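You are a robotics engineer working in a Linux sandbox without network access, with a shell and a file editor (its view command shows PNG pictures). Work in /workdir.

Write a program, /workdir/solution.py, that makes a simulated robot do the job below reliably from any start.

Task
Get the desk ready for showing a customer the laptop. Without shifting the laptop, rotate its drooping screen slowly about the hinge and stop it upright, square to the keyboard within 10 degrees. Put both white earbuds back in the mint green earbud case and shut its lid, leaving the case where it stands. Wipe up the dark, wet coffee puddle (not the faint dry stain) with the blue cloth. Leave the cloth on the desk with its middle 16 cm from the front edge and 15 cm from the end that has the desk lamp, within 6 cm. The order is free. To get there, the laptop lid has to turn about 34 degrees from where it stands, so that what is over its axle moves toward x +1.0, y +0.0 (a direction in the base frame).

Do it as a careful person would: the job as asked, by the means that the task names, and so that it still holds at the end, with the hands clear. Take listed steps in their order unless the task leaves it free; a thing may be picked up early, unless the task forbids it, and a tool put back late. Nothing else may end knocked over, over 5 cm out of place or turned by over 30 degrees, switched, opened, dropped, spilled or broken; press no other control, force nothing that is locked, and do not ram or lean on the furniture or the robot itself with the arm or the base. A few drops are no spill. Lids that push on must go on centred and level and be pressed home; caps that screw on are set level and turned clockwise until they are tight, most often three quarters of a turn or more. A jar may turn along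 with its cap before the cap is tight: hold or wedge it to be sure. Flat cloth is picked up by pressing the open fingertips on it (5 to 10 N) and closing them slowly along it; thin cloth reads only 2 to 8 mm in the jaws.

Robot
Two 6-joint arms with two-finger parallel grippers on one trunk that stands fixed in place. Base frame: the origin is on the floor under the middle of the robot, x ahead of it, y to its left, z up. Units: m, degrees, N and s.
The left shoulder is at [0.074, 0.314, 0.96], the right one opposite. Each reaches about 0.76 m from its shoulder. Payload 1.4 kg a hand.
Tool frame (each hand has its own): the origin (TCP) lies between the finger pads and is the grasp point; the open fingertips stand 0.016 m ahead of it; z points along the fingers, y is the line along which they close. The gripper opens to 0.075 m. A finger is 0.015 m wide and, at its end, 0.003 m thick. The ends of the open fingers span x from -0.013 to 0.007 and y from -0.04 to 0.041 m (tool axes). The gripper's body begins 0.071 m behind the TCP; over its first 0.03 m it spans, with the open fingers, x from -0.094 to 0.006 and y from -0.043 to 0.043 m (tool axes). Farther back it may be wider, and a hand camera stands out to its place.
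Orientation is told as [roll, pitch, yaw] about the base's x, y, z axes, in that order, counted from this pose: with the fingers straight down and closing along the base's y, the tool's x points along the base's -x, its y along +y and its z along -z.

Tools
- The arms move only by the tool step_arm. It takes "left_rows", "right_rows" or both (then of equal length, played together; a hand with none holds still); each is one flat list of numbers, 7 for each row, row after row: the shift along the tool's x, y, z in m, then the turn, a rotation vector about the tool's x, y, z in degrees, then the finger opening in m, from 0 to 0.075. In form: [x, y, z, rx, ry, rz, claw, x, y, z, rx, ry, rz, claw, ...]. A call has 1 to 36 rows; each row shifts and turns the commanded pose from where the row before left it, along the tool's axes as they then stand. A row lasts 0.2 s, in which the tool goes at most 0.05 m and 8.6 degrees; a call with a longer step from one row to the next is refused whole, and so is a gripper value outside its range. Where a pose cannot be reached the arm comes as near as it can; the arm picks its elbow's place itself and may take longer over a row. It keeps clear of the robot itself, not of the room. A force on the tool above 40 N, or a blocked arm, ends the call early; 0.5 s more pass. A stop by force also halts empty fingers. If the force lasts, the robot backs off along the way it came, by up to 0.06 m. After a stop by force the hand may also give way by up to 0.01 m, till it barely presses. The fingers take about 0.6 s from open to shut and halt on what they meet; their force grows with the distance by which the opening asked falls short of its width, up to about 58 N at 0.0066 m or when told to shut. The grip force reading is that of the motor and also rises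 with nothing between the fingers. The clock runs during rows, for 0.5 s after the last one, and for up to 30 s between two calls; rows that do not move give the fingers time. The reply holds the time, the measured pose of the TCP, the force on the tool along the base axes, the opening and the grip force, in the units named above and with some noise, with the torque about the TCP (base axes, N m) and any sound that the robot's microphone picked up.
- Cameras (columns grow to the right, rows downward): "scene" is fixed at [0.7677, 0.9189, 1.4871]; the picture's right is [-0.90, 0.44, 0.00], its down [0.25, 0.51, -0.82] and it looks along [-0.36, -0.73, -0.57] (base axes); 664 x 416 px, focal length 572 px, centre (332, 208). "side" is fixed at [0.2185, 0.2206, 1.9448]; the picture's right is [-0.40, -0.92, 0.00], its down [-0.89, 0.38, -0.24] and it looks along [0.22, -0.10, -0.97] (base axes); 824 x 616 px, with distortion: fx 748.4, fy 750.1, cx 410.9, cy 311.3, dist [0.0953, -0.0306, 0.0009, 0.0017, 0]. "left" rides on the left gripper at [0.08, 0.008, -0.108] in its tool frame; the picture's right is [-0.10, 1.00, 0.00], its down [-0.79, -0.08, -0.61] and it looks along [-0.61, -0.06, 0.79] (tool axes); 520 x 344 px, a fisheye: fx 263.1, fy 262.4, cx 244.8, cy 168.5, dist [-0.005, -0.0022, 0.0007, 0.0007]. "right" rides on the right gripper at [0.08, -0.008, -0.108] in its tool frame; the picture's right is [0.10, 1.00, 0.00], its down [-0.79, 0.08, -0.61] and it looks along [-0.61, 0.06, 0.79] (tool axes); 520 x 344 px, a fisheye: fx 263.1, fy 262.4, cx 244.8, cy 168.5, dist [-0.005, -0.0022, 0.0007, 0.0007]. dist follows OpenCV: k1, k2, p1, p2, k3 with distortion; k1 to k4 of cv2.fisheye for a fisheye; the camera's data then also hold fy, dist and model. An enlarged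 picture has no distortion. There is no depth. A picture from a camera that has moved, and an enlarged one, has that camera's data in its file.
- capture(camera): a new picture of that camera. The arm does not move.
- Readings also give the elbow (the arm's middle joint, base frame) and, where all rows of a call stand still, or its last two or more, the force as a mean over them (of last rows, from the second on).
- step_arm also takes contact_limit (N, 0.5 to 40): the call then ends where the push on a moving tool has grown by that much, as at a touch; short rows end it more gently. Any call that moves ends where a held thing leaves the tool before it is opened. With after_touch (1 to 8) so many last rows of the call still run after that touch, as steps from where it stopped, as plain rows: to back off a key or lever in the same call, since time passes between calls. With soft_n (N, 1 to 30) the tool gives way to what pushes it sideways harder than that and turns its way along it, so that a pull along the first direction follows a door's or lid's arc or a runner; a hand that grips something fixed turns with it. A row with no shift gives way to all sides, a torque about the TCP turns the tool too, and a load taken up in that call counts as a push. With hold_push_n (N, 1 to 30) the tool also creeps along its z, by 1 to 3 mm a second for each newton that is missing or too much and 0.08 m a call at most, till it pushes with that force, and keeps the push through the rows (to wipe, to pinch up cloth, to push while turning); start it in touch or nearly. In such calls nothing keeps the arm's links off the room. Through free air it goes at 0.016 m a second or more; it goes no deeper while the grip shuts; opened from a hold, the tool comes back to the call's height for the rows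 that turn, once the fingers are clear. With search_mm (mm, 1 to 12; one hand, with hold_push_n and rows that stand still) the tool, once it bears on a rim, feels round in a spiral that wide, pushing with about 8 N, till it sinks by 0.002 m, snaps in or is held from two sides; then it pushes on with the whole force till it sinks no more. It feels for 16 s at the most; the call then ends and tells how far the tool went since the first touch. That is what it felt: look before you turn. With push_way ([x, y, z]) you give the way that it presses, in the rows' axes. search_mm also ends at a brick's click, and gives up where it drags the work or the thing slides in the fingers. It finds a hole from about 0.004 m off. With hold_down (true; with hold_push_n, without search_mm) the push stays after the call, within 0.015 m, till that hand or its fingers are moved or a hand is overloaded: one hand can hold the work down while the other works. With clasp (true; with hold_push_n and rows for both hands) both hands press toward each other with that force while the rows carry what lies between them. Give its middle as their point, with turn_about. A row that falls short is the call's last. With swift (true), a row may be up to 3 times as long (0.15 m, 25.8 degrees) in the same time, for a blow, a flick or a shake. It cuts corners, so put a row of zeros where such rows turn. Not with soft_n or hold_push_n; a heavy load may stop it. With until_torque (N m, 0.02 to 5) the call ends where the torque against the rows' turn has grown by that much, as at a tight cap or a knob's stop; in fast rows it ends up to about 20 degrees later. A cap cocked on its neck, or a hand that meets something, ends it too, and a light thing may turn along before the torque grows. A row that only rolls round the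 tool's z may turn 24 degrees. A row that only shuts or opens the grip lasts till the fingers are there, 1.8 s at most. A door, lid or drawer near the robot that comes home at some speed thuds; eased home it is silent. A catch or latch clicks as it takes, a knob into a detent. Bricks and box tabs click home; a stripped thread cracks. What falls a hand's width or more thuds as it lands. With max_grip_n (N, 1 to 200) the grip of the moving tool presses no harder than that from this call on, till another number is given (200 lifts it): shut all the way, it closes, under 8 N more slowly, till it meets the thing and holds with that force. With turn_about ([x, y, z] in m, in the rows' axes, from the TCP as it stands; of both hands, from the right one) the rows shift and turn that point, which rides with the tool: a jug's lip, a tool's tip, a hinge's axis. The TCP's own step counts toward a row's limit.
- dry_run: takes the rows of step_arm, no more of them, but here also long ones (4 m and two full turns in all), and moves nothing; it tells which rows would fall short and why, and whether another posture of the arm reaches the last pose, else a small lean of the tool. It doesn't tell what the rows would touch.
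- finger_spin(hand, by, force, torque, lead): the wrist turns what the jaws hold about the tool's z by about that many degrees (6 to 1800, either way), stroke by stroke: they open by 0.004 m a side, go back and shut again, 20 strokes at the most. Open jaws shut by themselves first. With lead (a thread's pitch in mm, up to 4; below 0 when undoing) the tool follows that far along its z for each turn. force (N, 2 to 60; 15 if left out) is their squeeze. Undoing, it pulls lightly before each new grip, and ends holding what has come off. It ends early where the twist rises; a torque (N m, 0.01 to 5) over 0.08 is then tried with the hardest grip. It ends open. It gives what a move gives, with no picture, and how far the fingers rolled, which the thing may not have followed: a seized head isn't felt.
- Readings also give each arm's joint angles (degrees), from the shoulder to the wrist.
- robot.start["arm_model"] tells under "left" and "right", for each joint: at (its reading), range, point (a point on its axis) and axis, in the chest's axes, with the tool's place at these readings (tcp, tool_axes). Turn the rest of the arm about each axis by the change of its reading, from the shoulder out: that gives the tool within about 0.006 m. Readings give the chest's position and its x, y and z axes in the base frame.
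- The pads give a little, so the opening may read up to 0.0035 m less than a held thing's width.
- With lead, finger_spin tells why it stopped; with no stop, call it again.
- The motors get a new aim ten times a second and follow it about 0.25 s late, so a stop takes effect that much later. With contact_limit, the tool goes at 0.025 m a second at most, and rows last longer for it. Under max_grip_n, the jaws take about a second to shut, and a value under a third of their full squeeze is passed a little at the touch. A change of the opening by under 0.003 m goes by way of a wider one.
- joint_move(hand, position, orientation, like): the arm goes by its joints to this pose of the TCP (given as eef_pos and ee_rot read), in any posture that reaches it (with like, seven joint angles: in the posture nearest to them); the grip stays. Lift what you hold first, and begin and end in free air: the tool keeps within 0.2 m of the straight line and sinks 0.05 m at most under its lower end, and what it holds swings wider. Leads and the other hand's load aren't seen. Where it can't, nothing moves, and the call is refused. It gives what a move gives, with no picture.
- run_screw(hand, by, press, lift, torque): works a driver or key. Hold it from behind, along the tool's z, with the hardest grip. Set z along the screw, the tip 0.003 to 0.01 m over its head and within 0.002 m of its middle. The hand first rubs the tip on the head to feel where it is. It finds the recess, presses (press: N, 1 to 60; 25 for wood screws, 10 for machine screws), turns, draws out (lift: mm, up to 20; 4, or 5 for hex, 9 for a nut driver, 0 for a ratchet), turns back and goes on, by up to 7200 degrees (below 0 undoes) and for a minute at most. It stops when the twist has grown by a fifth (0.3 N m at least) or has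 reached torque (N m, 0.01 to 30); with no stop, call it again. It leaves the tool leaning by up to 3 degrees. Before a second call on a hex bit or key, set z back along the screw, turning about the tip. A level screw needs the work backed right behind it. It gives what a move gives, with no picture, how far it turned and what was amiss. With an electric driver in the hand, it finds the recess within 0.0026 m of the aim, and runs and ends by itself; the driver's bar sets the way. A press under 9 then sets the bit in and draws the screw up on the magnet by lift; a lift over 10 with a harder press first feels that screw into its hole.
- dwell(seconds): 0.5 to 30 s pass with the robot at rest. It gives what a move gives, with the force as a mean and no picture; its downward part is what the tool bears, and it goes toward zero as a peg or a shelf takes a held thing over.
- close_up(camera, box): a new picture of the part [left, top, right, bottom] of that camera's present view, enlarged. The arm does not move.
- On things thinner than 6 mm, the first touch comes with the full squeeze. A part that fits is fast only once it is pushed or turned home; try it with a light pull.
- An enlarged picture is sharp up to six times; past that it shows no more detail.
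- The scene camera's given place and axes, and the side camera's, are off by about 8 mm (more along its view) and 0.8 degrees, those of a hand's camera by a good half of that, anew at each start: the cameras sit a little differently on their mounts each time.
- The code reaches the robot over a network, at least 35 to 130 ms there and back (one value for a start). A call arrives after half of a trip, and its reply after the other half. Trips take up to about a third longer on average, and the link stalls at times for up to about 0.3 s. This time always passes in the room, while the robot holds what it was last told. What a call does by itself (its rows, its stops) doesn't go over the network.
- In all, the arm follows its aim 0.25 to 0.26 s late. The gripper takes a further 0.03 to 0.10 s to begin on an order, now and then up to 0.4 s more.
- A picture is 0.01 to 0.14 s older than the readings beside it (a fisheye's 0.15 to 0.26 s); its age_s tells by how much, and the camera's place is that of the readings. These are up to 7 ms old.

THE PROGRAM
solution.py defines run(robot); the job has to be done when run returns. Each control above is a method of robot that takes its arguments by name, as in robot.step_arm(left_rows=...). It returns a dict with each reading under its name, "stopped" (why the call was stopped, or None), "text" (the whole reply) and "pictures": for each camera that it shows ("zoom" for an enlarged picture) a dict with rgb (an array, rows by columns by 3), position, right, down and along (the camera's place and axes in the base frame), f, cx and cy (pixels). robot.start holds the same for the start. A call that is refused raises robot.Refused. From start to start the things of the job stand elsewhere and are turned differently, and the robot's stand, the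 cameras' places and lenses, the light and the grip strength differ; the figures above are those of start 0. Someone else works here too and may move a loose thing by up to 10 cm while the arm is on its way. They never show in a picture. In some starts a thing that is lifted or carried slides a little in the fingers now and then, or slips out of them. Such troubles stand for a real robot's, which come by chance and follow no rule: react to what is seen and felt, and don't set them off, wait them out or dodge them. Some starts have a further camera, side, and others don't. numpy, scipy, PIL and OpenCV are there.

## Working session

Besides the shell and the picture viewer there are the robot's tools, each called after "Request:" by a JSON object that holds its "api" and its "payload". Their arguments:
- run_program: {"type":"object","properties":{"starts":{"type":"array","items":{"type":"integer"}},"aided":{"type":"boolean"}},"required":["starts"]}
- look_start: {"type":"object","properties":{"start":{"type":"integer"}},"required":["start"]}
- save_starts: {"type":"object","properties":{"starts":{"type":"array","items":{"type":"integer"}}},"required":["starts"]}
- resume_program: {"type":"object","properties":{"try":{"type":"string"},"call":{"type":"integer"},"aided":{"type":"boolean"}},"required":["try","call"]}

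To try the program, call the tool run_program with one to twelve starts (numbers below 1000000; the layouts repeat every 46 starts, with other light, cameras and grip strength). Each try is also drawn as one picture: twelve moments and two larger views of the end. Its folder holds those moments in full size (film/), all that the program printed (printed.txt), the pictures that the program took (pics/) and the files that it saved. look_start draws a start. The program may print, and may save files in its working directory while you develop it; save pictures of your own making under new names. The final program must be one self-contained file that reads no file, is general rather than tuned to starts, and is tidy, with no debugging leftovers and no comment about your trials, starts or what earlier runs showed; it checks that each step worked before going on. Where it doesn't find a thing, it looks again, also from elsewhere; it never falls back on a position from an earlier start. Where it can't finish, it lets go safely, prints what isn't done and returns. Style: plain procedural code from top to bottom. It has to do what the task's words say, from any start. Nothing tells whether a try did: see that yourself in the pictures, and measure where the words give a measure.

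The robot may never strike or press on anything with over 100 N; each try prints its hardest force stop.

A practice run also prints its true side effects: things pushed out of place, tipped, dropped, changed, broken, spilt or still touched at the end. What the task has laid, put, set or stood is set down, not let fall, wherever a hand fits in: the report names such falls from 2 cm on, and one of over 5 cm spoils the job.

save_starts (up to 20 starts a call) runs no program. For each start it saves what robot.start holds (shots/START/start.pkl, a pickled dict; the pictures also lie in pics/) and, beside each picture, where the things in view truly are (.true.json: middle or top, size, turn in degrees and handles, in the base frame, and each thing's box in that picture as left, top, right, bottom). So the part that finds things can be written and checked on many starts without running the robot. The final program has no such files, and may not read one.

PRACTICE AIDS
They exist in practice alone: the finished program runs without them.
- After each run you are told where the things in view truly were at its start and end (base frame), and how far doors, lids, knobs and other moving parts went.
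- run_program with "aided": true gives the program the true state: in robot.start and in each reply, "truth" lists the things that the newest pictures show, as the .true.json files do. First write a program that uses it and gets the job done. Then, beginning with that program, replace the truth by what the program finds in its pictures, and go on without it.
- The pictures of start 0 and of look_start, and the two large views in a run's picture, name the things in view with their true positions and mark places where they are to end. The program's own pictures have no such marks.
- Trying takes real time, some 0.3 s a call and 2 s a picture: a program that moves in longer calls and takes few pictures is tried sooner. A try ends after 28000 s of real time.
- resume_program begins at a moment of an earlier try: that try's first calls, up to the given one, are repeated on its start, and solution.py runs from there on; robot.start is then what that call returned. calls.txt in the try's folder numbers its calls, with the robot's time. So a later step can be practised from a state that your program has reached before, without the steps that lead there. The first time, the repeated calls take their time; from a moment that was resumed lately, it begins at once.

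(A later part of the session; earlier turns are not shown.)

View /workdir/view/a.png

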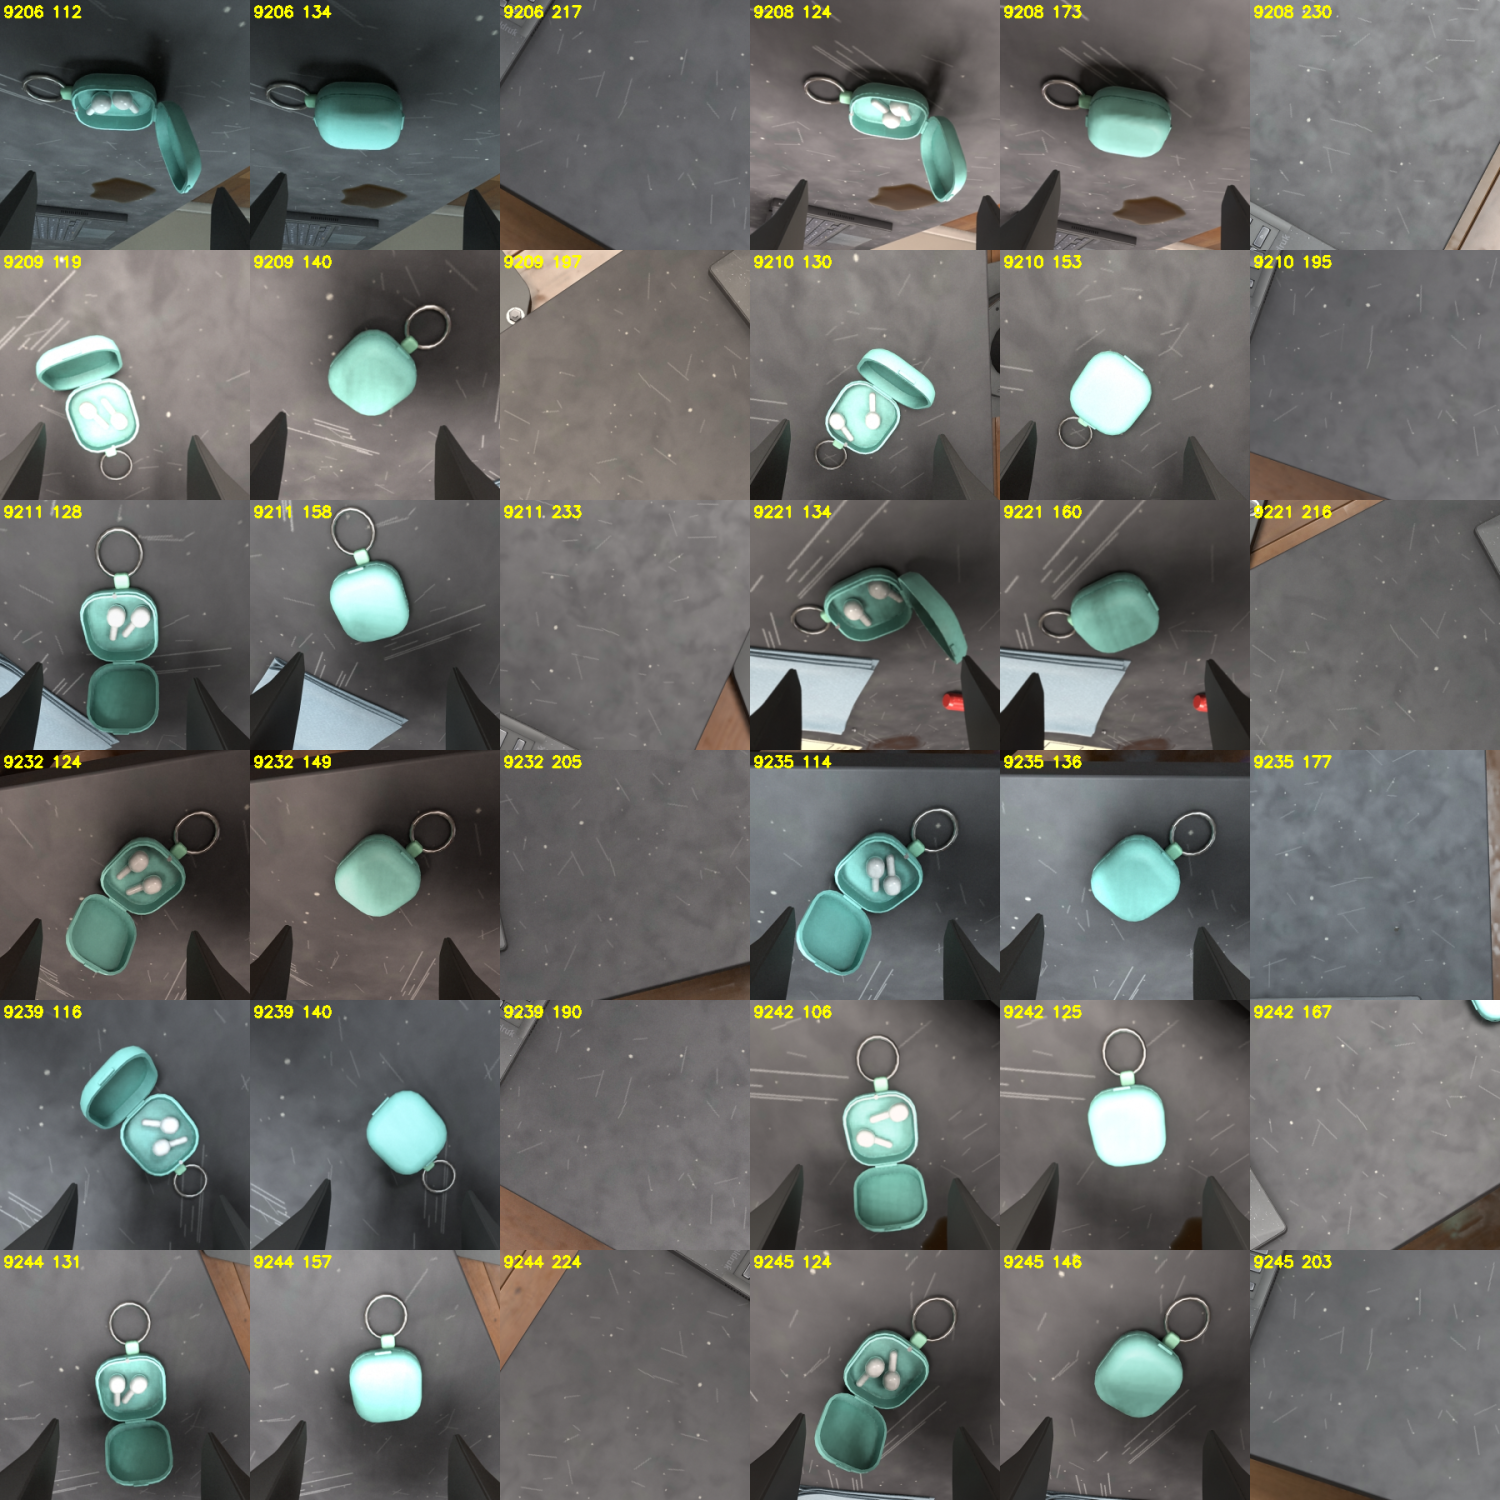

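```bash
cd /workdir && head -c 1500 runs/034_start9206/calls.txt; ls runs/034_start9206 runs/034_start9206/film; sed -n 1,420p solution.py
```

```text
1 2.8 s step_arm
2 2.9 s capture
3 4.9 s step_arm
4 4.9 s capture
5 5.2 s capture
6 5.4 s capture
7 10.3 s step_arm
8 13.3 s step_arm
9 13.3 s capture
10 17.5 s step_arm
11 19.7 s step_arm
12 27.5 s step_arm
13 32.2 s step_arm
14 35.0 s step_arm
15 37.0 s step_arm
16 38.5 s step_arm
17 42.5 s step_arm
18 42.5 s capture
19 46.9 s step_arm
20 46.9 s capture
21 47.1 s capture
22 47.2 s capture
23 56.5 s step_arm
24 56.6 s close_up
25 64.8 s step_arm
26 64.8 s capture
27 73.4 s step_arm
28 75.4 s step_arm
29 75.4 s close_up
30 77.9 s step_arm
31 78.0 s close_up
32 79.6 s step_arm
33 82.2 s step_arm
34 82.2 s close_up
35 83.8 s step_arm
36 84.7 s step_arm
37 86.7 s step_arm
38 86.7 s close_up
39 90.1 s step_arm
40 91.8 s step_arm
41 98.1 s step_arm
42 98.1 s close_up
43 99.4 s step_arm
44 99.5 s close_up
45 101.3 s step_arm
46 102.2 s step_arm
47 103.2 s step_arm
48 104.2 s step_arm
49 105.3 s step_arm
50 106.3 s step_arm
51 107.2 s step_arm
52 108.2 s step_arm
53 109.1 s step_arm
54 110.1 s step_arm
55 111.4 s step_arm
56 113.6 s step_arm
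57 115.4 s step_arm
58 115.4 s close_up
59 123.3 s step_arm
60 123.3 s capture
61 131.1 s step_arm
62 131.1 s close_up
63 133.8 s step_arm
64 133.8 s close_up
65 135.4 s step_arm
66 137.9 s step_arm
67 138.0 s close_up
68 139.3 s step_arm
69 140.3 s step_arm
70 142.2 s step_arm
71 142.3 s close_up
72 146.2 s step_arm
73 147.9 s step_arm
74 156.2 s step_arm
75 157.7 s step_arm
76 157.8 s close_up
77 159.5 s step_arm
78 159.6 s close_up
79 161.3 sruns/034_start9206:
calls.txt
film
film.png
pics
printed.txt
solution.py

runs/034_start9206/film:
00_0s.png
01_13s.png
02_42s.png
03_73s.png
04_90s.png
05_123s.png
06_146s.png
07_188s.png
08_230s.png
09_279s.png
10_353s.png
11_411s.png
"""Get the desk ready: laptop screen upright, earbuds in their shut case, puddle wiped, cloth put by."""
import itertools

import cv2
import numpy as np
from scipy import ndimage
from scipy.optimize import least_squares
from scipy.spatial import cKDTree
from scipy.spatial.transform import Rotation

HANDS = ("left", "right")
UP = np.array([0.0, 0.0, 1.0])
DESK_Z = 0.75
OPEN = 0.075

now = {}             # the newest readings
aim = {}             # each hand's wanted pose
sent = {}            # the pose last sent to each hand's motors
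pressing = {}        # the force that each hand was last told to exert
jaws = {}            # the opening asked of each gripper
holding = {}         # for a hand that holds something: the pose in which it took it
lenses = {}          # each camera's data
camera_in_hand = {}  # the given place and axes of each hand's camera, in tool axes
mount = {}           # how far each hand's camera truly sits from that place
world = {}           # the things found so far


class Trouble(Exception):
    """A step could not be finished."""


class Slip(Trouble):
    """What the fingers held has left them."""


# ---------------------------------------------------------------- geometry

def turn(axis, degrees):
    """Rotation matrices about one axis (0, 1, 2 for x, y, z) for any array of angles."""
    a = np.radians(np.asarray(degrees, float))
    i, j = (axis + 1) % 3, (axis + 2) % 3
    R = np.zeros(a.shape + (3, 3))
    R[..., axis, axis] = 1
    R[..., i, i] = R[..., j, j] = np.cos(a)
    R[..., j, i] = np.sin(a)
    R[..., i, j] = -np.sin(a)
    return R


def heading(degrees):
    return turn(2, degrees)[..., 0]


def bearing(v):
    return np.degrees(np.arctan2(v[..., 1], v[..., 0]))


def wrap(degrees, period=360):
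    return (degrees + period / 2) % period - period / 2


def apply(R, v):
    return np.einsum("...ij,...j->...i", R, v)


def unit(v):
    return v / np.linalg.norm(v, axis=-1, keepdims=True)


def at_height(p, z):
    return np.array([p[0], p[1], z])


def apart(a, b):
    return float(np.hypot(a[0] - b[0], a[1] - b[1]))


def grid(*ranges):
    """Every combination of the given values, as one flat array for each range."""
    return [g.ravel().astype(float) for g in np.meshgrid(*ranges, indexing="ij")]


def attitude(azimuth, tilt, lean=0.0):
    """Tool axes: fingers down, tilted toward the azimuth (the camera stays behind), leant to its left."""
    return turn(2, azimuth) @ turn(1, -np.asarray(tilt)) @ turn(0, lean) @ np.diag([-1.0, 1.0, -1.0])


# ---------------------------------------------------------------- the arms' kinematics and room to move

SHOULDER = {"left": np.array([0.06, 0.3, 0.96]), "right": np.array([0.06, -0.3, 0.96])}
SHOULDER_OUT, UPPER_ARM, FOREARM, FOREARM_KINK, WRIST = 0.02, 0.264, 0.2522, 13.76, 0.074
WRIST_TO_TCP = np.array([0.044, 0.0, 0.1663])
JOINT_LOW = np.array([-140, -80, 0, -86, -72, -115])
JOINT_HIGH = np.array([140, 112, 158, 86, 72, 115])
JOINT_STIFFNESS = np.array([80, 80, 80, 10, 10, 10])
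JOINT_FRICTION = np.array([0.25, 0.95, 0.55, 0.43, 0.31, 0.3])
BASE_PLATE = (np.array([0.046, 0.0, 0.831]), np.eye(3), np.array([0.122, 0.44, 0.032]))
TIP = np.array([0.0005, 0.0, 0.016])
FINGER_SECTIONS = ((0.017, (-0.006, 0.007), (-0.001, 0.004)),
                   (-0.008, (-0.035, 0.008), (-0.001, 0.009)),
                   (-0.05, (-0.08, 0.009), (-0.001, 0.03)))
FINGER_OUTLINE = np.array([(x, y, z) for z, xs, ys in FINGER_SECTIONS for x in xs for y in ys])


def solve_joints(hand, p, R, straightest=1.0):
    """Joint angles for poses, and the degrees left to the nearest limit (below 0: out of reach)."""
    w = p - apply(R, WRIST_TO_TCP) - SHOULDER[hand]
    swing = bearing(w)
    x, z = (apply(turn(2, -swing), np.broadcast_to(R[..., i], w.shape)) for i in (0, 2))
    pitch = np.arctan2(-z[..., 2], z[..., 0])
    level = -turn(1, np.degrees(pitch))[..., 2]
    roll = np.arctan2((x * np.cross(z, level)).sum(-1), (x * level).sum(-1))
    out = np.hypot(w[..., 0], w[..., 1]) - SHOULDER_OUT - WRIST * np.cos(pitch)
    rise = w[..., 2] + WRIST * np.sin(pitch)
    cosine = (out ** 2 + rise ** 2 - UPPER_ARM ** 2 - FOREARM ** 2) / (2 * UPPER_ARM * FOREARM)
    bend = np.arccos(np.clip(cosine, -1, straightest))
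    lift = np.arctan2(out, rise) - np.arctan2(FOREARM * np.sin(bend), UPPER_ARM + FOREARM * np.cos(bend))
    nod = pitch - lift - bend + np.radians(90 - FOREARM_KINK)
    q = np.stack([np.radians(swing), lift, bend, nod, np.arcsin(np.clip(z[..., 1], -1, 1)), roll], -1)
    q = np.degrees(q)
    slack = np.minimum(q - JOINT_LOW, JOINT_HIGH - q).min(-1)
    return q, np.minimum(slack, (0.95 - cosine) * 100)


def arm_shape(hand, q):
    """The TCP, the tool's axes and points along the forearm and wrist for joint angles."""
    plane = turn(2, q[..., 0])
    upper = plane @ turn(1, q[..., 1])
    fore = upper @ turn(1, q[..., 2])
    link = fore @ turn(1, q[..., 3] + FOREARM_KINK - 90)
    elbow = SHOULDER[hand] + SHOULDER_OUT * plane[..., 0] + UPPER_ARM * upper[..., 2]
    wrist = elbow + FOREARM * fore[..., 2]
    centre = wrist + WRIST * link[..., 0]
    R = link @ turn(2, q[..., 4]) @ turn(0, q[..., 5]) @ turn(1, 90)
    links = [elbow + (wrist - elbow) * s for s in (0, 0.33, 0.67, 1)] + [centre, centre + 0.045 * link[..., 2]]
    return centre + apply(R, WRIST_TO_TCP), R, np.stack(links, -2)


def hand_balls(opening):
    """Balls (x, y, z, radius in tool axes) that fill the fingers, and those of the body and camera."""
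    blade = [(0.003, 0.013), (-0.004, 0.012), (0.002, 0.001), (-0.013, 0.002), (0.001, -0.012), (-0.023, -0.009),
             (0.0, -0.027), (-0.02, -0.027), (-0.037, -0.023), (-0.058, -0.038)]
    fingers = [(x, side * (opening / 2 + r), z, r) for x, z in blade for side in (-1, 1)
               for r in [0.002 + 0.12 * (0.013 - z)]]
    body = [(x, side * y, z, r) for x in (-0.008, -0.032, -0.056, -0.081) for side in (-1, 1)
            for y, z, r in ((opening / 2 + 0.014, -0.056, 0.016), (0.028, -0.074, 0.017))]
    body += [(-0.044, 0, -0.105, 0.034), (-0.044, 0, -0.14, 0.034), (-0.085, 0, -0.1, 0.018),
             (0.092, 0, -0.118, 0.021)] + [(x, 0, -0.12, 0.012) for x in (0.005, 0.025, 0.045, 0.065)]
    return np.array(fingers), np.array(body)


def tip_depth(R, opening):
    """How far the lowest corner of the fingertips lies under the TCP."""
    corners = np.array([TIP + [x, y * (opening / 2 + 0.002), 0] for x in (-0.005, 0.005) for y in (-1, 1)])
    return -(R[..., 2, :] @ corners.T).min(-1)


def gap_to_boxes(points, radii, boxes):
    """The smallest gap between balls (second last axis) and boxes given as (middle, axes, half sizes)."""
    gap = np.full(points.shape[:-2], 1.0)
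    for middle, axes, half in boxes:
        d = np.abs((points - middle) @ axes) - half
        outside = np.linalg.norm(np.maximum(d, 0), axis=-1) + np.minimum(d.max(-1), 0)
        gap = np.minimum(gap, (outside - radii).min(-1))
    return gap


def placed(balls, p, R):
    return p[..., None, :] + balls[:, :3] @ np.swapaxes(R, -1, -2)


def other_arm(hand):
    """Boxes round the other arm, as it stands."""
    other = HANDS[hand == "left"]
    (p, R), links = aim[other], arm_shape(other, solve_joints(other, *aim[other])[0])[2]
    gripper = (p - 0.06 * R[:, 2], R, np.array([0.11, 0.07, 0.08]))
    return [(link, np.eye(3), np.full(3, 0.05)) for link in links[1:5]] + [gripper]


def clearance(hand, p, R, opening, touch=(), further=()):
    """The gap between the arm and everything known; the fingers alone may meet the things named in touch."""
    things = obstacles()
    links = arm_shape(hand, solve_joints(hand, p, R)[0])[2]
    p = np.broadcast_to(p, links.shape[:-2] + (3,))
    fingers, body = hand_balls(opening)
    robot_parts = [BASE_PLATE, (SHOULDER[hand] - 0.01 * UP, np.eye(3), np.full(3, 0.045)), *further]
    everything = robot_parts + [box for boxes in things.values() for box in boxes]
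    untouchable = robot_parts + [box for name, boxes in things.items() if name not in touch for box in boxes]
    return np.minimum.reduce([gap_to_boxes(placed(fingers, p, R), fingers[:, 3], untouchable),
                              gap_to_boxes(placed(body, p, R), body[:, 3] + 0.004, everything),
                              gap_to_boxes(links, 0.045, everything)])


def best_pose(hand, points, axes, cost, opening, touch=(), room=0.015, checked=(0, -1)):
    """The cost and index of the best candidate. Each has its axes and, down the first axis, the points to reach;
    at the checked ones it also needs room."""
    slack = solve_joints(hand, points, axes)[1].min(0)
    cost = np.where(slack > 0.5, cost + (np.maximum(6 - slack, 0) / 3) ** 2, np.inf)
    best = (np.inf, 0)
    for some in np.array_split(np.argsort(cost), len(cost) // 400 + 1):
        if cost[some[0]] >= best[0]:
            break
        gap = np.min([clearance(hand, points[i, some], axes[some], opening, touch) for i in checked], 0)
        total = np.where(gap > 0.2 * room, cost[some] + (4 * np.maximum(1 - gap / room, 0)) ** 2, np.inf)
        best = min(best, (total.min(), some[total.argmin()]))
    return best


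# ---------------------------------------------------------------- the shapes of the things

LAPTOP_WIDTH, HINGE_Z = 0.275, 0.767
DISPLAY = np.array([(-0.003, -0.133, 0.0), (-0.003, 0.133, 0.0), (-0.179, 0.133, 0.0), (-0.179, -0.133, 0.0)])
TUB_HALF, TUB_RIM_Z, TUB_TO_HINGE, LID_OPEN = 0.025, 0.763, 0.026, 110.0
BUD_Z, BUD_STEM, BUD_OPENING = DESK_Z + 0.0056, 0.022, 0.034
BUD_HEAD = np.array([0.0069, 0.006, 0.0059])


def lid_axes(yaw, angle):
    """A lid's axes: x from its free edge to the hinge, y along the hinge, z out of its back."""
    return turn(2, yaw) @ turn(1, angle)


def obstacles():
    """Boxes round the things found so far, by name."""
    things = {"desk": [(np.array([0.0, 0.0, DESK_Z - 0.5]), np.eye(3), np.array([3, 3, 0.5]))]}
    if "laptop" in world:
        hinge, yaw, angle = (world["laptop"][k] for k in ("at", "yaw", "angle"))
        axes, half = lid_axes(yaw, angle), LAPTOP_WIDTH / 2 + 0.008
        things["laptop"] = [(hinge - heading(yaw) * 0.09 - 0.008 * UP, turn(2, yaw), np.array([0.105, half, 0.009]))]
        things["screen"] = [(hinge - axes[:, 0] * 0.095, axes, np.array([0.1, half, 0.012]))]
    if "case" in world:
        middle, yaw, angle = (world["case"][k] for k in ("at", "yaw", "angle"))
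        axes, hinge = lid_axes(yaw, angle), middle + heading(yaw) * TUB_TO_HINGE
        things["tub"] = [(middle - 0.007 * UP, turn(2, yaw), np.array([TUB_HALF, TUB_HALF, 0.007]))]
        things["ring"] = [(middle - heading(yaw) * 0.04 - 0.009 * UP, turn(2, yaw), np.array([0.016, 0.012, 0.004]))]
        things["lid"] = [(hinge + axes @ [-0.026, 0, 0.006], axes, np.array([0.026, TUB_HALF, 0.006]))]
    for i, bud in enumerate(world.get("buds", [])):
        things[i] = [(bud["at"] + heading(bud["yaw"]) * 0.008, turn(2, bud["yaw"]), np.array([0.014, 0.006, 0.006]))]
    return things


# ---------------------------------------------------------------- moving

def measured(hand):
    R = Rotation.from_euler("xyz", now[hand + "_ee_rot"], degrees=True).as_matrix()
    return np.array(now[hand + "_eef_pos"]), R @ attitude(0, 0)


def send(robot, hand, joints, opening=None, **options):
    """Play a row for each set of joint angles, or several where one would be too long."""
    if opening is not None:
        jaws[hand] = opening
    before, steps = solve_joints(hand, *sent[hand])[0], []
    for q in joints:
        p, R, _ = arm_shape(hand, np.array([before, q]))
        twist = np.degrees(Rotation.from_matrix(R[0].T @ R[1]).magnitude())
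        size = max(np.linalg.norm(p[1] - p[0]) / 0.044, twist / 7.8)
        steps += list(np.linspace(before, q, int(size) + 2)[1:])
        before = q
    points, axes, _ = arm_shape(hand, np.array(steps))
    for first in range(0, len(points), 36):
        rows, (p0, R0) = [], sent[hand]
        for p, R in zip(points[first:first + 36], axes[first:first + 36]):
            rows += [*(R0.T @ (p - p0)), *Rotation.from_matrix(R0.T @ R).as_rotvec(degrees=True), jaws[hand]]
            p0, R0 = p, R
        now.update(robot.step_arm(**{hand + "_rows": [float(v) for v in rows]}, **options))
        sent[hand] = (p0, R0)
        if now["stopped"]:
            aim[hand] = sent[hand] = measured(hand)
            pressing[hand] = np.zeros(3)
            if "left the tool" in now["stopped"]:
                raise Slip("what the %s hand held slipped out" % hand)
            raise Trouble("the %s arm stopped early (%s)" % (hand, now["stopped"]))


def give_under(hand, q, force):
    """The degrees by which the soft joints give while the tool pushes with a force."""
    moved = arm_shape(hand, q + 0.01 * np.eye(6))[0] - arm_shape(hand, q)[0]
    return np.degrees(moved / np.radians(0.01) @ force / JOINT_STIFFNESS)


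def follow(robot, hand, points, axes, force=np.zeros(3), **options):
    """Lead the tool through poses, with the command ahead by the joints' friction and by the force to exert."""
    before = solve_joints(hand, *measured(hand))[0]
    lead = solve_joints(hand, *sent[hand])[0] - before
    joints = []
    for p, R, push in zip(points, axes, np.broadcast_to(force, np.shape(points))):
        q = solve_joints(hand, p, R)[0]
        lead = np.clip(lead + 3 * (q - before), -JOINT_FRICTION, JOINT_FRICTION)
        joints.append(q + lead + give_under(hand, q, push))
        before = q
    aim[hand], pressing[hand] = (points[-1], axes[-1]), push
    send(robot, hand, joints, **options)


def slide(robot, hand, p, R=None, step=0.012, rest=0, force=np.zeros(3), **options):
    """Move along a straight line while the force changes gradually, then stand still for some rows."""
    (p0, R0), force0 = aim[hand], pressing.get(hand, np.zeros(3))
    twist = np.zeros(3) if R is None else Rotation.from_matrix(R @ R0.T).as_rotvec()
    way = np.linalg.norm(p - p0) + 0.002 * np.linalg.norm(force - force0)
    count = int(np.ceil(max(way / step, np.degrees(np.linalg.norm(twist)) / 5, 1)))
    share = np.minimum(np.arange(1, count + rest + 1) / count, 1)[:, None]
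    follow(robot, hand, p0 + share * (p - p0), Rotation.from_rotvec(share * twist).as_matrix() @ R0,
           force0 + share * (force - force0), **options)


def shift(robot, hand, by, **options):
    slide(robot, hand, aim[hand][0] + by, **options)


def touch_down(robot, hand, p, R, newtons):
    """Land gently, going deeper till something bears the push. Returns p at the height of that touch."""
    for _ in range(4):
        slide(robot, hand, p, R, step=0.003, rest=1, force=-newtons * UP)
        sunk, p = p[2] - measured(hand)[0][2], at_height(p, measured(hand)[0][2])
        if sunk < 0.0005 * newtons:
            break
    return p


def set_jaws(robot, hand, opening, rows=3, **options):
    """Open or shut the fingers with the arm at rest, and return the opening that they reach."""
    send(robot, hand, [solve_joints(hand, *sent[hand])[0]] * rows, opening, **options)
    return now[hand + "_gripper_width"]


def settle(robot, hand, within=0.0012):
    """Work against friction until the reading shows the TCP at its aim."""
    p, R = aim[hand]
    wanted = solve_joints(hand, p, R)[0]
    for _ in range(5):
        if np.linalg.norm(measured(hand)[0] - p) < within:
            return
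        q = solve_joints(hand, *measured(hand))[0]
        miss, lead = wanted - q, solve_joints(hand, *sent[hand])[0] - q
        lead = np.where(lead * np.sign(miss) > 0.7 * JOINT_FRICTION, lead,
                        np.clip(lead + 6 * miss, -0.7 * JOINT_FRICTION, 0.7 * JOINT_FRICTION))
        send(robot, hand, [wanted + np.clip(lead, -2 * JOINT_FRICTION, 2 * JOINT_FRICTION)] * 2)


def nearest_joints(hand, p, R):
    return np.clip(solve_joints(hand, p, R, 0.96)[0], JOINT_LOW, JOINT_HIGH)


def trace(hand, waypoints, count=30):
    """Poses along straight lines in joint space."""
    q = np.vstack([np.linspace(a, b, count) for a, b in zip(waypoints, waypoints[1:])])
    p, R, _ = arm_shape(hand, q)
    twist = np.linalg.norm(Rotation.from_matrix(R[1:] @ R[:-1].transpose(0, 2, 1)).as_rotvec(), axis=1)
    way = np.maximum(np.linalg.norm(np.diff(p, axis=0), axis=1), 0.25 * twist)
    return q, p, R, np.concatenate([[0], np.cumsum(way + 1e-9)])


def plan_way(hand, p, R, opening, room):
    """The lowest, most direct joint path to a pose that keeps clear of everything known."""
    p0, R0 = aim[hand]
    q0, q1 = solve_joints(hand, p0, R0)[0], nearest_joints(hand, p, R)
    if np.linalg.norm(arm_shape(hand, q1)[0] - p) > 0.005:
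        raise Trouble("the %s arm does not reach far enough" % hand)
    heights = (0, 0.02, 0.045, 0.08, 0.13, 0.2)
    detours = [np.zeros(3)] + [r * heading(a) for r in (0.06, 0.12, 0.2) for a in range(0, 360, 60)]
    options = sorted(itertools.product(heights, heights, detours),
                     key=lambda o: o[0] + o[1] + 0.5 * max(o[0], o[1]) + 0.6 * np.linalg.norm(o[2]))
    best, best_lack = None, np.inf
    for up0, up1, detour in options:
        a, b = nearest_joints(hand, p0 + up0 * UP, R0), nearest_joints(hand, p + up1 * UP, R)
        middle, middle_axes, _ = arm_shape(hand, (a + b) / 2)
        waypoints = [q0, a, nearest_joints(hand, middle + detour, middle_axes), b, q1]
        _, points, axes, way = trace(hand, waypoints, 14)
        gap = clearance(hand, points, axes, opening, further=other_arm(hand))
        needed = np.minimum(room, np.minimum(gap[0] + 0.15 * way, gap[-1] + 0.15 * (way[-1] - way)) - 0.002)
        lack = (needed - gap).max()
        if lack < best_lack:
            best, best_lack = waypoints, lack
        if lack <= 0:
            break
    if best_lack > 0.6 * room:
        raise Trouble("no clear way for the %s arm" % hand)
    return best


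def travel(robot, hand, p, R, opening=None, step=0.032, room=0.03):
    """Go to a pose through free air, easing in and out."""
    widest = max(jaws[hand], opening or 0, now[hand + "_gripper_width"])
    q, _, _, way = trace(hand, plan_way(hand, p, R, widest, room))
    count = int(np.ceil(way[-1] / step * 1.25)) + 1
    pace = np.minimum(np.minimum(np.arange(1, count + 1), np.arange(count, 0, -1)), 1 + count / 8)
    marks = np.cumsum(pace) / pace.sum() * way[-1]
    points, axes, _ = arm_shape(hand, np.stack([np.interp(marks, way, joint) for joint in q.T], -1))
    follow(robot, hand, points, axes, opening=opening)


def posture(hand, swing, reach, z, tilt):
    """A pose in the arm's own upright plane."""
    return at_height(SHOULDER[hand] + reach * heading(swing), z), attitude(swing, tilt)


def park(robot, hand):
    """Put an arm aside, where it neither hides the work nor is in the other's way."""
    p, R = posture(hand, world["desk"]["yaw"] + (80 if hand == "left" else -80), 0.28, 0.96, 10)
    if hand not in holding and np.linalg.norm(aim[hand][0] - p) > 0.01:
        travel(robot, hand, p, R, OPEN, room=0.05)


def make_room(robot, hand):
    park(robot, HANDS[hand == "left"])


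def overlook(robot, hand, point, height, blind_side=np.zeros(3)):
    """Hold a hand at some height with its fingers pointing at a place, and its camera off that place's blind side
    if possible. Returns whether it could."""
    make_room(robot, hand)
    swing, tilt = grid(np.arange(-90, 91, 15), np.arange(-20, 51, 5))
    R = attitude(bearing(point - SHOULDER[hand]) + swing, tilt)
    p = point + R[:, :, 2] * height / R[:, 2:, 2]
    behind = unit(p + apply(R, camera_in_hand[hand][0]) - point) @ blind_side
    cost = (swing / 60) ** 2 + (tilt / 20) ** 2 + (np.maximum(behind - 0.1, 0) / 0.08) ** 2
    cost, k = best_pose(hand, p[None], R, cost, OPEN, room=0.04)
    if np.isfinite(cost):
        travel(robot, hand, p[k], R[k], OPEN, room=0.045)
```

View /workdir/runs/034_start9206/film.png

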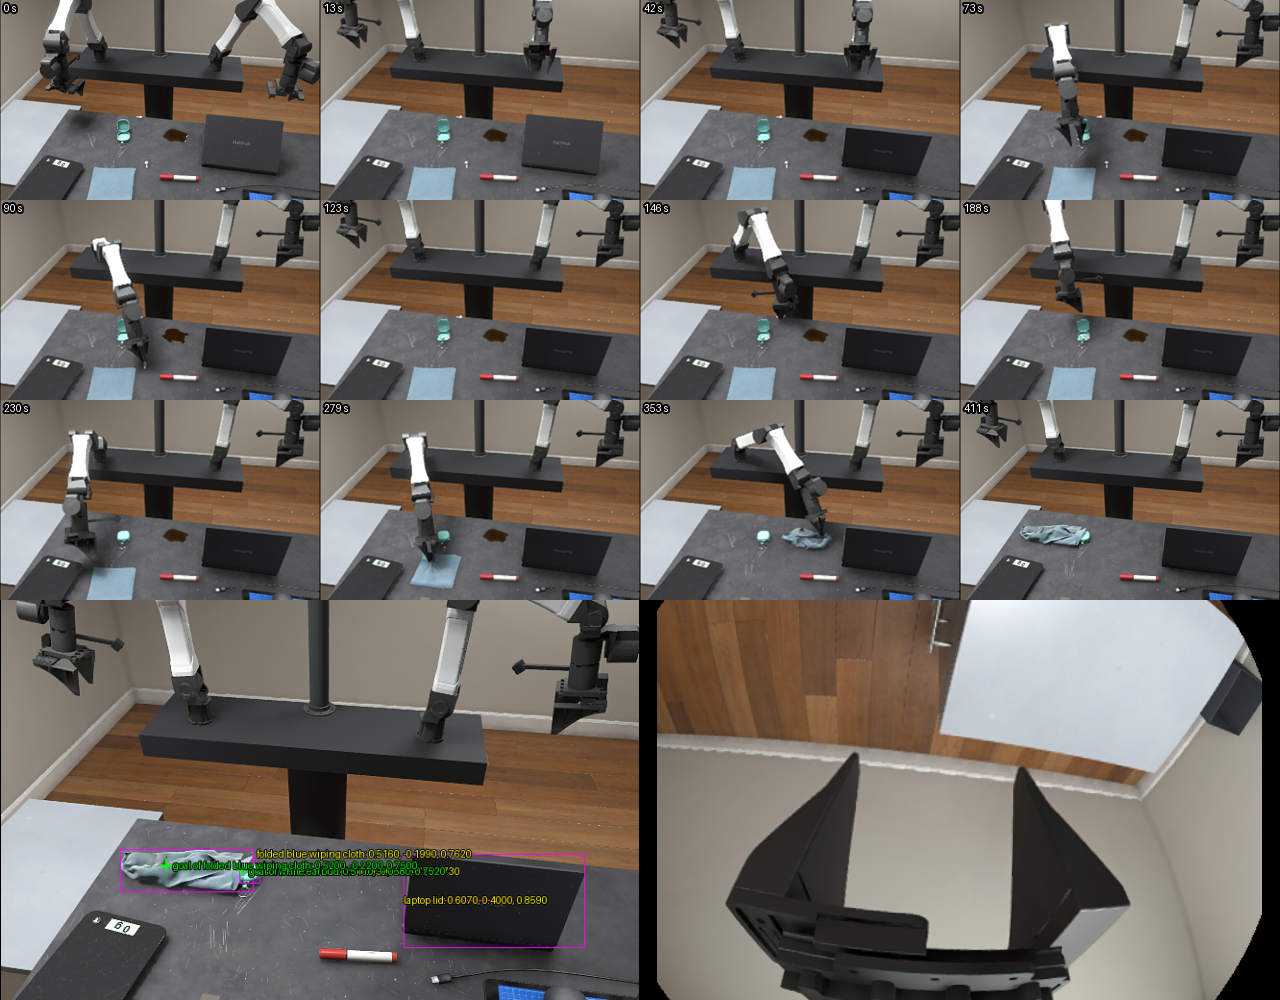

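```bash
cd /workdir && sed -n 1380,1811p solution.py
```

```text
        if not see_case(robot, hand):
            continue
        slide(robot, hand, over_case(spot + 0.008 * UP) + to_tcp, R, step=0.004)
        settle(robot, hand)
        slide(robot, hand, over_case(spot) + to_tcp, R, step=0.003)
        settle(robot, hand)
        if now[hand + "_gripper_width"] < 0.003:
            raise Trouble("an earbud slipped out of the fingers")
        set_jaws(robot, hand, 0.018)
        del holding[hand]
        world["packed"].append(axis)
        shift(robot, hand, 0.06 * UP, step=0.008)
        return
    raise Trouble("the earbud cannot be brought into the case")


def hand_over(robot, hand, head):
    """Lay the held earbud on a free spot of the desk that both arms reach."""
    spots = desk_points(0.02).reshape(-1, 3)
    taken = np.vstack([world["puddle"][::20], world["cloth"][::20]] + [bud["at"] for bud in world["buds"]])
    room = np.linalg.norm((spots[:, None] - taken)[..., :2], axis=-1).min(1)
    inside = (spots - world["desk"]["at"]) @ heading(world["desk"]["yaw"])
    cost = np.max([np.linalg.norm((spots - SHOULDER[h])[:, :2], axis=1) for h in HANDS], 0)
    cost[(room < 0.06) | (inside < 0.05) | (np.linalg.norm(spots - world["case"]["at"], axis=1) < 0.1)] = np.inf
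    spot = spots[cost.argmin()]
    azimuth, tilt = grid(bearing(spot - SHOULDER[hand]) + np.arange(-90, 91, 10), np.arange(-10, 41, 5))
    R = attitude(azimuth, tilt)
    p = at_height(spot, BUD_Z + 0.002) - apply(R, head)
    other_way = bearing(spot - SHOULDER[HANDS[hand == "left"]])
    cost = (wrap(azimuth - other_way, 180) / 40) ** 2 + ((tilt - 15) / 20) ** 2
    cost, k = best_pose(hand, p[None], R, cost, 0.032, ("desk",))
    if not np.isfinite(cost):
        raise Trouble("the earbud cannot be passed to the other hand")
    set_down(robot, hand, p[k], R[k])


def loose_buds(view):
    """The earbuds that a view plainly shows on the desk, or None. The case is noted from the same view."""
    world["case"] = find_case(view, world["case"]) or world["case"]
    buds = []
    for bud in find_buds(view):
        plain = bud["likeness"] > 0.82 and bud["contrast"] > 0.45
        loose = apart(bud["at"], world["case"]["at"]) > 0.03
        in_reach = min(apart(bud["at"], SHOULDER[hand]) for hand in HANDS) < 0.7
        vain_looks = sum(apart(bud["at"], place) < 0.03 for place in world["doubtful"])
        if plain and loose and in_reach and vain_looks < (2 if bud["likeness"] > 0.9 else 1):
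            buds.append(bud)
    return buds[:2 - world["seen in case"]] or None


def pack_bud(robot):
    """Take the first earbud from the desk into the case, or to where the other hand can do that."""
    level = attitude(0, 10)
    grasp = {hand: plan_grasp(hand, 0)[0] for hand in HANDS}
    drop = {hand: plan_release(hand, grip_point(level), level[0])[0] for hand in HANDS}
    hand = min(HANDS, key=lambda hand: grasp[hand] + min(drop[hand], 30))
    head, stem = pick_bud(robot, hand)
    if np.isfinite(plan_release(hand, head, stem)[0]):
        put_in_case(robot, hand, head, stem)
    else:
        hand_over(robot, hand, head)


def shut_lid(robot):
    """Sweep the closed fingertips up the back of the lid, over it and down, till it clicks home."""
    case = world["case"]
    R = attitude(*grid(case["yaw"] + np.arange(0, 360, 15), np.arange(-25, 43, 5), np.arange(-25, 26, 5)))
    fingers = hand_balls(0)[0]
    from_tip = placed(fingers, -apply(R, TIP), R)
    at_lid_edge = np.abs(from_tip[..., 2] - 0.0165) < 0.0085
    overhang = ((fingers[:, 3] - from_tip @ heading(case["yaw"])) * at_lid_edge).max(-1)
    points = over_case(LID_SWEEP)[[2, 1, 0, 6, 9], None] - apply(R, TIP)
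    cost = 400 * overhang + 4 * (1 + R[:, 2, 2])
    cost, k, hand = min((*best_pose(hand, points, R, cost, 0.0, ("lid", "tub"), 0.012), hand) for hand in HANDS)
    if not np.isfinite(cost):
        raise Trouble("neither hand can get at the lid of the case")
    R = R[k]
    make_room(robot, hand)
    travel(robot, hand, over_case(LID_SWEEP[0]) - R @ TIP, R, 0.0, room=0.03)
    if not see_case(robot, hand, (0, 40, LID_OPEN)):
        return
    points = over_case(LID_SWEEP) - R @ TIP
    for p in points[1:3]:
        slide(robot, hand, p, R, step=0.008)
    settle(robot, hand)
    for p in points[3:-1]:
        slide(robot, hand, p, R, step=0.004)
    for share, newtons in ((0.25, 0), (0.4, 0), (0.55, 0), (0.7, 0), (0.85, 0), (1, 0), (1, 1), (1, 2), (1, 3)):
        slide(robot, hand, points[-2] + share * (points[-1] - points[-2]), R, step=0.002, force=-newtons * UP)
        if "click" in now["text"]:
            break
    shift(robot, hand, 0.06 * UP, step=0.008)


def pack_buds(robot):
    """Go on till the case is seen to hold both earbuds, or both were put in and none is left on the desk."""
    reason = "more tries did not help"
    look_into_case(robot)
    for _ in range(8):
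        try:
            world["buds"] = search(robot, loose_buds, "a further earbud")
        except Trouble:
            if len(world["packed"]) < 2:
                raise
            return
        try:
            pack_bud(robot)
        except Trouble as trouble:
            reason = trouble
            let_go(robot)
        look_into_case(robot)
        if world["seen in case"] == 2:
            return
    raise Trouble("%d of 2 earbuds are seen in the case: %s" % (world["seen in case"], reason))


def pack_case(robot):
    world.update(packed=[], doubtful=[], buds=[])
    find_cloth_and_puddle(robot)
    world["case"] = search(robot, rough_case, "the case")
    pack_buds(robot)
    world["buds"] = []
    for _ in range(4):
        shut_lid(robot)
        inspect_case(robot, (0, 40, LID_OPEN))
        if world["case"]["angle"] < 4:
            return
    raise Trouble("the lid of the case stands open by %.0f degrees" % world["case"]["angle"])


# ---------------------------------------------------------------- the cloth and the puddle

CLOTH_GOAL = (0.16, 0.15)
DROPLET = 20  # points of 4 mm2
CARRY_Z, WAD_Z = DESK_Z + 0.17, DESK_Z + 0.02
WAD_SPINE, WAD_RADIUS, WAD_AHEAD = np.array([-0.04, 0, 0.04]), 0.05, 0.012


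def plan_cloth_pose(hand, places, costs, opening, leans, sweep=None):
    """The cost and the pose of the best way to bring the fingertips straight down to one of some places. With sweep,
    they hold the cloth, whose middle is to come there and to move that far all round without meeting anything."""
    index, swing, tilt, lean = grid(range(len(places)), np.arange(-90, 91, 15), np.arange(-18, 43, 6), leans)
    place, cost = places[index.astype(int)], costs[index.astype(int)]
    outward = bearing(place - SHOULDER[hand])
    R = attitude(outward + swing, tilt, lean)
    p = place - apply(R, TIP)
    cost = cost + (swing / 45) ** 2 + ((tilt - 25) / 20) ** 2 + (lean / 10) ** 2
    if sweep is not None:
        p -= WAD_AHEAD * heading(outward + swing)
        wad = place[:, None] + heading(outward + swing)[:, None] * WAD_SPINE[:, None] + 0.01 * UP
        things = obstacles()
        for boxes, room, give in ((things.get("tub", []), 0.02, 0.007),
                                  (things.get("ring", []), 0.01, 0.01),
                                  ([BASE_PLATE, *things.get("laptop", [])], 0, 0.015)):
            cost += (np.maximum(sweep + room - gap_to_boxes(wad, WAD_RADIUS, boxes), 0) / give) ** 2
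    around = [p + (sweep or 0) * heading(outward + a) for a in range(0, 360, 90)]
    points = np.array([p + 0.05 * UP, p * [1, 1, 0] + CARRY_Z * UP, *around])
    room = 0.02 if sweep is None else 0.035
    cost, k = best_pose(hand, points, R, cost, opening, ("desk",), room, range(6 if sweep else 3))
    return cost, p[k], R[k]


def plan_pinch(hand):
    off = np.arange(0, 0.031, 0.005)
    middle = at_height(world["cloth"].mean(0), DESK_Z + 0.008)
    places = middle - off[:, None] * heading(bearing(middle - SHOULDER[hand]))
    return plan_cloth_pose(hand, places, (off / 0.015) ** 2, OPEN, [0])


def wipe_radius(wet):
    return np.clip(np.linalg.norm(wet - wet.mean(0), axis=1).max() + 0.01, 0.02, 0.035)


def plan_wipe(hand, wet):
    middle = at_height(wet.mean(0), WAD_Z)
    return plan_cloth_pose(hand, middle[None], np.zeros(1), 0.01, np.arange(-24, 25, 12), wipe_radius(wet))


def plan_laying(hand):
    """As near to the cloth's place as the hand gets, with room left round the case."""
    inward, leftward = grid(np.arange(-0.02, 0.041, 0.02), np.r_[-0.035, -0.02:0.041:0.02, 0.1, 0.16])
    places = np.array([at_height(on_desk(*spot), WAD_Z) for spot in np.column_stack([inward, leftward]) + CLOTH_GOAL])
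    costs = np.minimum(np.hypot(inward, leftward) / 0.015, 4 + 10 * leftward) ** 2
    return plan_cloth_pose(hand, places, costs, 0.06, [-12, 0, 12], 0)


def best_stroke(strokes, cost):
    """The cost and the way of the best among some shifts of the cloth, which must not sweep the case along."""
    if "case" in world:
        gap = np.linalg.norm((world["cloth"][::7] + strokes[:, None] - world["case"]["at"])[..., :2], axis=-1).min(1)
        cost = cost + (np.maximum(0.045 - gap, 0) / 0.006) ** 2
    return cost.min(), strokes[cost.argmin()]


def stroke_nearer(hand):
    """The shift that brings a far cloth within a hand's reach."""
    way = (world["cloth"].mean(0) - SHOULDER[hand]) * [1, 1, 0]
    slant, length = grid(np.arange(-30, 31, 10), np.arange(0.03, 0.121, 0.01))
    strokes = -length[:, None] * heading((bearing(way) + world["desk"]["yaw"]) / 2 + slant)
    beyond = np.maximum(np.linalg.norm(way + strokes, axis=1) - 0.645, 0)
    return best_stroke(strokes, (length / 0.06) ** 2 + (slant / 25) ** 2 + (beyond / 0.014) ** 2)


def stroke_home():
    """The shift that brings the cloth to its place, as far as the robot's own base plate allows."""
    span = np.arange(-0.036, 0.037, 0.006)
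    off = np.stack(grid(span, span, [0]), -1)
    places = on_desk(*CLOTH_GOAL) + off
    crowding = np.maximum(0.05 - np.linalg.norm(from_the_plate(places), axis=1), 0)
    cost = (np.linalg.norm(off, axis=1) / 0.015) ** 2 + (crowding / 0.012) ** 2
    return best_stroke((places - world["cloth"].mean(0)) * [1, 1, 0], cost)[1]


def plan_drag(hand, stroke, effort=0):
    """The cost and the pose of the best way to draw the cloth along under the closed fingertips.
    With more effort they stay farther from its rim."""
    middle = at_height(world["cloth"].mean(0), DESK_Z + 0.006)
    outward = bearing(middle - SHOULDER[hand])
    off, swing, tilt, lean = grid(np.arange(-0.04, 0.061, 0.005), np.arange(-90, 91, 15), np.arange(-20, 31, 10),
                                  np.arange(0, 61, 5))
    R = attitude(outward + swing, tilt, -np.sign(swing) * lean)
    p = middle - off[:, None] * heading(outward) - apply(R, TIP)
    best_off = -0.3 * stroke @ heading(outward) - 0.015 * effort
    cost = ((off - best_off) / 0.015) ** 2 + (lean / 40) ** 2 + (tilt / 30) ** 2
    cost, k = best_pose(hand, np.array([p + stroke, p + 0.06 * UP, p]), R, cost, 0.0, ("desk",), 0.02)
    return cost, p[k], R[k]


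def come_over_cloth(robot, hand, plan, opening):
    """Hover over the cloth as a plan has it, and follow it if it has been moved. Returns the pose to come down to."""
    make_room(robot, hand)
    for _ in range(3):
        cost, p, R = plan()
        if not np.isfinite(cost):
            break
        travel(robot, hand, p + 0.06 * UP, R, opening, room=0.045)
        offset = find_cloth_shift(capture(robot, hand), world["cloth"])
        if offset is None:
            break
        world["cloth"] = world["cloth"] + 0.6 * offset
        if np.linalg.norm(offset) < 0.045:
            cost, there, axes = plan()
            same = np.isfinite(cost) and np.abs(axes - R).max() < 0.3
            return (there, axes) if same else (p, R)
    raise Trouble("the cloth is no longer where it was")


def drag_cloth(robot, hand, stroke, effort):
    p, R = come_over_cloth(robot, hand, lambda: plan_drag(hand, stroke, effort), 0.0)
    slide(robot, hand, p + 0.025 * UP, R, step=0.008)
    p = touch_down(robot, hand, p, R, 4 + effort)
    slide(robot, hand, p + stroke, R, step=0.006, rest=2, force=3 * unit(stroke) - (4 + effort) * UP)
    slide(robot, hand, p + stroke + 0.06 * UP, R, step=0.008)


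def pinch_cloth(robot, hand, newtons):
    """Press the open fingertips on the cloth, close them slowly, and lift it clear of the desk."""
    p, R = come_over_cloth(robot, hand, lambda: plan_pinch(hand), OPEN)
    slide(robot, hand, p + 0.015 * UP, R, step=0.008)
    p = touch_down(robot, hand, p, R, newtons)
    for opening in np.linspace(OPEN, 0, 6)[1:]:
        try:
            set_jaws(robot, hand, opening, rows=2, max_grip_n=200)
        except Slip:
            slide(robot, hand, p, R, step=0.003, force=-newtons * UP)
    holding[hand] = (p + 0.012 * UP, R)
    world["cloth laid"] = False
    slide(robot, hand, at_height(p, CARRY_Z), R)
    check_cloth_held(hand)


def check_cloth_held(hand):
    if now[hand + "_gripper_width"] < 0.0015:
        raise Trouble("the cloth is not in the fingers")


def carry_cloth(robot, hand, p, R):
    travel(robot, hand, at_height(p, CARRY_Z), R, step=0.024, room=0.04)
    check_cloth_held(hand)


def wipe(robot, hand, wet, turns):
    """Press the gathered cloth on the wet place and rub it round in circles that widen and narrow again."""
    cost, p, R = plan_wipe(hand, wet)
    if not np.isfinite(cost):
        raise Trouble("the %s hand does not reach the coffee" % hand)
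    carry_cloth(robot, hand, p, R)
    slide(robot, hand, p + 0.015 * UP, R)
    p = touch_down(robot, hand, p, R, 7)
    angles = np.arange(20, 360 * turns + 1, 20)
    share = np.minimum(1, np.minimum(angles / 180, (360 * turns - angles) / 540))[:, None]
    points = p + wipe_radius(wet) * share * heading(angles)
    follow(robot, hand, points, [R] * len(angles), 3 * share * heading(angles + 90) - 7 * UP)
    slide(robot, hand, at_height(p, CARRY_Z), R)


def look_for_coffee(robot, view):
    """What is left of the puddle, from an enlarged picture where that takes in all of its place."""
    closer = close_up(robot, view["camera"], world["puddle"].mean(0), 0.11)
    wet = closer and find_wet(closer)
    return find_wet(view) if wet is None else wet


def wipe_up(robot, hand, wet):
    """Wipe till no coffee shows, with a look after each round."""
    for turns in (5, 3, 3, 3):
        wipe(robot, hand, wet, turns)
        _, p, R = plan_laying(hand)
        carry_cloth(robot, hand, off_the_plate(p), R)
        for camera in fixed_cameras():
            left = look_for_coffee(robot, capture(robot, camera))
            if left is not None:
                wet = left
                break
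        if not len(wet):
            return


def from_the_plate(points):
    """The level way to some points from the robot's own base plate."""
    middle, _, half = BASE_PLATE
    return (points - np.clip(points, middle - half, middle + half)) * [1, 1, 0]


def off_the_plate(p):
    """The nearest point at which the hanging cloth comes down clear of the plate."""
    away = from_the_plate(p)
    return p + unit(away) * max(0.085 - np.linalg.norm(away), 0)


def lay_cloth(robot, hand):
    cost, place, R = plan_laying(hand)
    if not np.isfinite(cost):
        raise Trouble("the %s hand does not reach the cloth's place" % hand)
    p = off_the_plate(place)
    carry_cloth(robot, hand, p, R)
    slide(robot, hand, p + 0.012 * UP, R, step=0.008)
    p = at_height(place, touch_down(robot, hand, p, R, 2)[2])
    slide(robot, hand, p, R, step=0.005, force=-2 * UP)
    set_jaws(robot, hand, 0.06, rows=4)
    del holding[hand]
    world["cloth laid"] = True
    world["cloth"] = world["cloth"] + at_height(p, 0) - at_height(world["cloth"].mean(0), 0)
    slide(robot, hand, p + 0.1 * UP, R, step=0.008)


def use_cloth(robot, wet, effort):
    """Take the cloth, wipe what is wet and lay it in its place. If it lies too far off, pull it nearer instead;
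    if it has been laid down just short of its place, slide it there."""
    middle, plans = world["cloth"].mean(0), []
    for hand in HANDS:
        later = min(plan_wipe(hand, wet)[0] if len(wet) else 0, 200) + min(plan_laying(hand)[0], 40)
        plans.append((later + plan_pinch(hand)[0], hand, None))
        if not np.isfinite(plans[-1][0]) and apart(middle, SHOULDER[hand]) > 0.6:
            cost, stroke = stroke_nearer(hand)
            plans.append((later + 10 + cost + plan_drag(hand, stroke)[0], hand, stroke))
        if not len(wet) and apart(middle, on_desk(*CLOTH_GOAL)) < 0.1:
            for share in (1, 0.6):
                stroke = share * stroke_home()
                bias = -20 * share + (0 if world["cloth laid"] else 100)
                plans.append((plan_drag(hand, stroke)[0] + bias, hand, stroke))
    cost, hand, stroke = min(plans, key=lambda plan: plan[0])
    if not np.isfinite(cost):
        raise Trouble("neither hand reaches the cloth")
    if stroke is not None:
        drag_cloth(robot, hand, stroke, effort)
        return
    pinch_cloth(robot, hand, 7 + effort)
    if len(wet) and np.isfinite(plan_wipe(hand, wet)[0]):
        wipe_up(robot, hand, wet)
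    lay_cloth(robot, hand)


def still_wet(robot, wet):
    """What is left of the puddle, droplets aside. While its place is hidden, that is what was last seen."""
    for view in look_round(robot, world["puddle"].mean(0)):
        left = look_for_coffee(robot, view)
        if left is not None:
            return left if len(left) > DROPLET else left[:0]
    return wet


def clean_desk(robot):
    """Go on till no coffee shows and the cloth is in its place. If it fell there, it is taken up and laid down."""
    find_cloth_and_puddle(robot)
    world["cloth laid"] = True
    wet, reason, effort = world["puddle"], "more tries did not help", 0
    for tries in range(8):
        before = world["cloth"].mean(0)
        try:
            use_cloth(robot, wet, effort)
        except Trouble as trouble:
            reason = trouble
            let_go(robot)
        doubt = 1 - locate_cloth(robot, world["cloth"].mean(0))
        effort = min(effort + 1, 3) if apart(world["cloth"].mean(0), before) < 0.015 else 0
        wet = still_wet(robot, wet)
        off = apart(world["cloth"].mean(0), on_desk(*CLOTH_GOAL))
        good_enough = 0.055 if np.linalg.norm(stroke_home()) < 0.02 else min(0.03 + 0.004 * tries, 0.055)
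        if not len(wet) and off < good_enough + 0.05 * doubt and (world["cloth laid"] or tries > 4):
            return
    raise Trouble("%.0f cm2 of coffee show and the cloth lies %.0f cm off its place: %s"
                  % (0.04 * len(wet), 100 * off, reason))


# ---------------------------------------------------------------- the job

def clear_hands(robot):
    let_go(robot)
    for hand in HANDS:
        park(robot, hand)


def attempt(robot, step, what):
    """Do a step and return whether it was finished; if not, tell what is not done."""
    try:
        step(robot)
        return True
    except (Trouble, robot.Refused) as trouble:
        print("Not done: %s (%s)." % (what, trouble))
        return False


def run(robot):
    if not attempt(robot, get_ready, "the whole job"):
        return
    for step, what in ((raise_screen, "setting the laptop's screen upright"),
                       (pack_case, "putting the earbuds away in their shut case"),
                       (clean_desk, "wiping up the puddle and putting the cloth by")):
        if not attempt(robot, step, what) and not attempt(robot, let_go, "letting go"):
            return
    attempt(robot, clear_hands, "taking the hands clear of the desk")
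```

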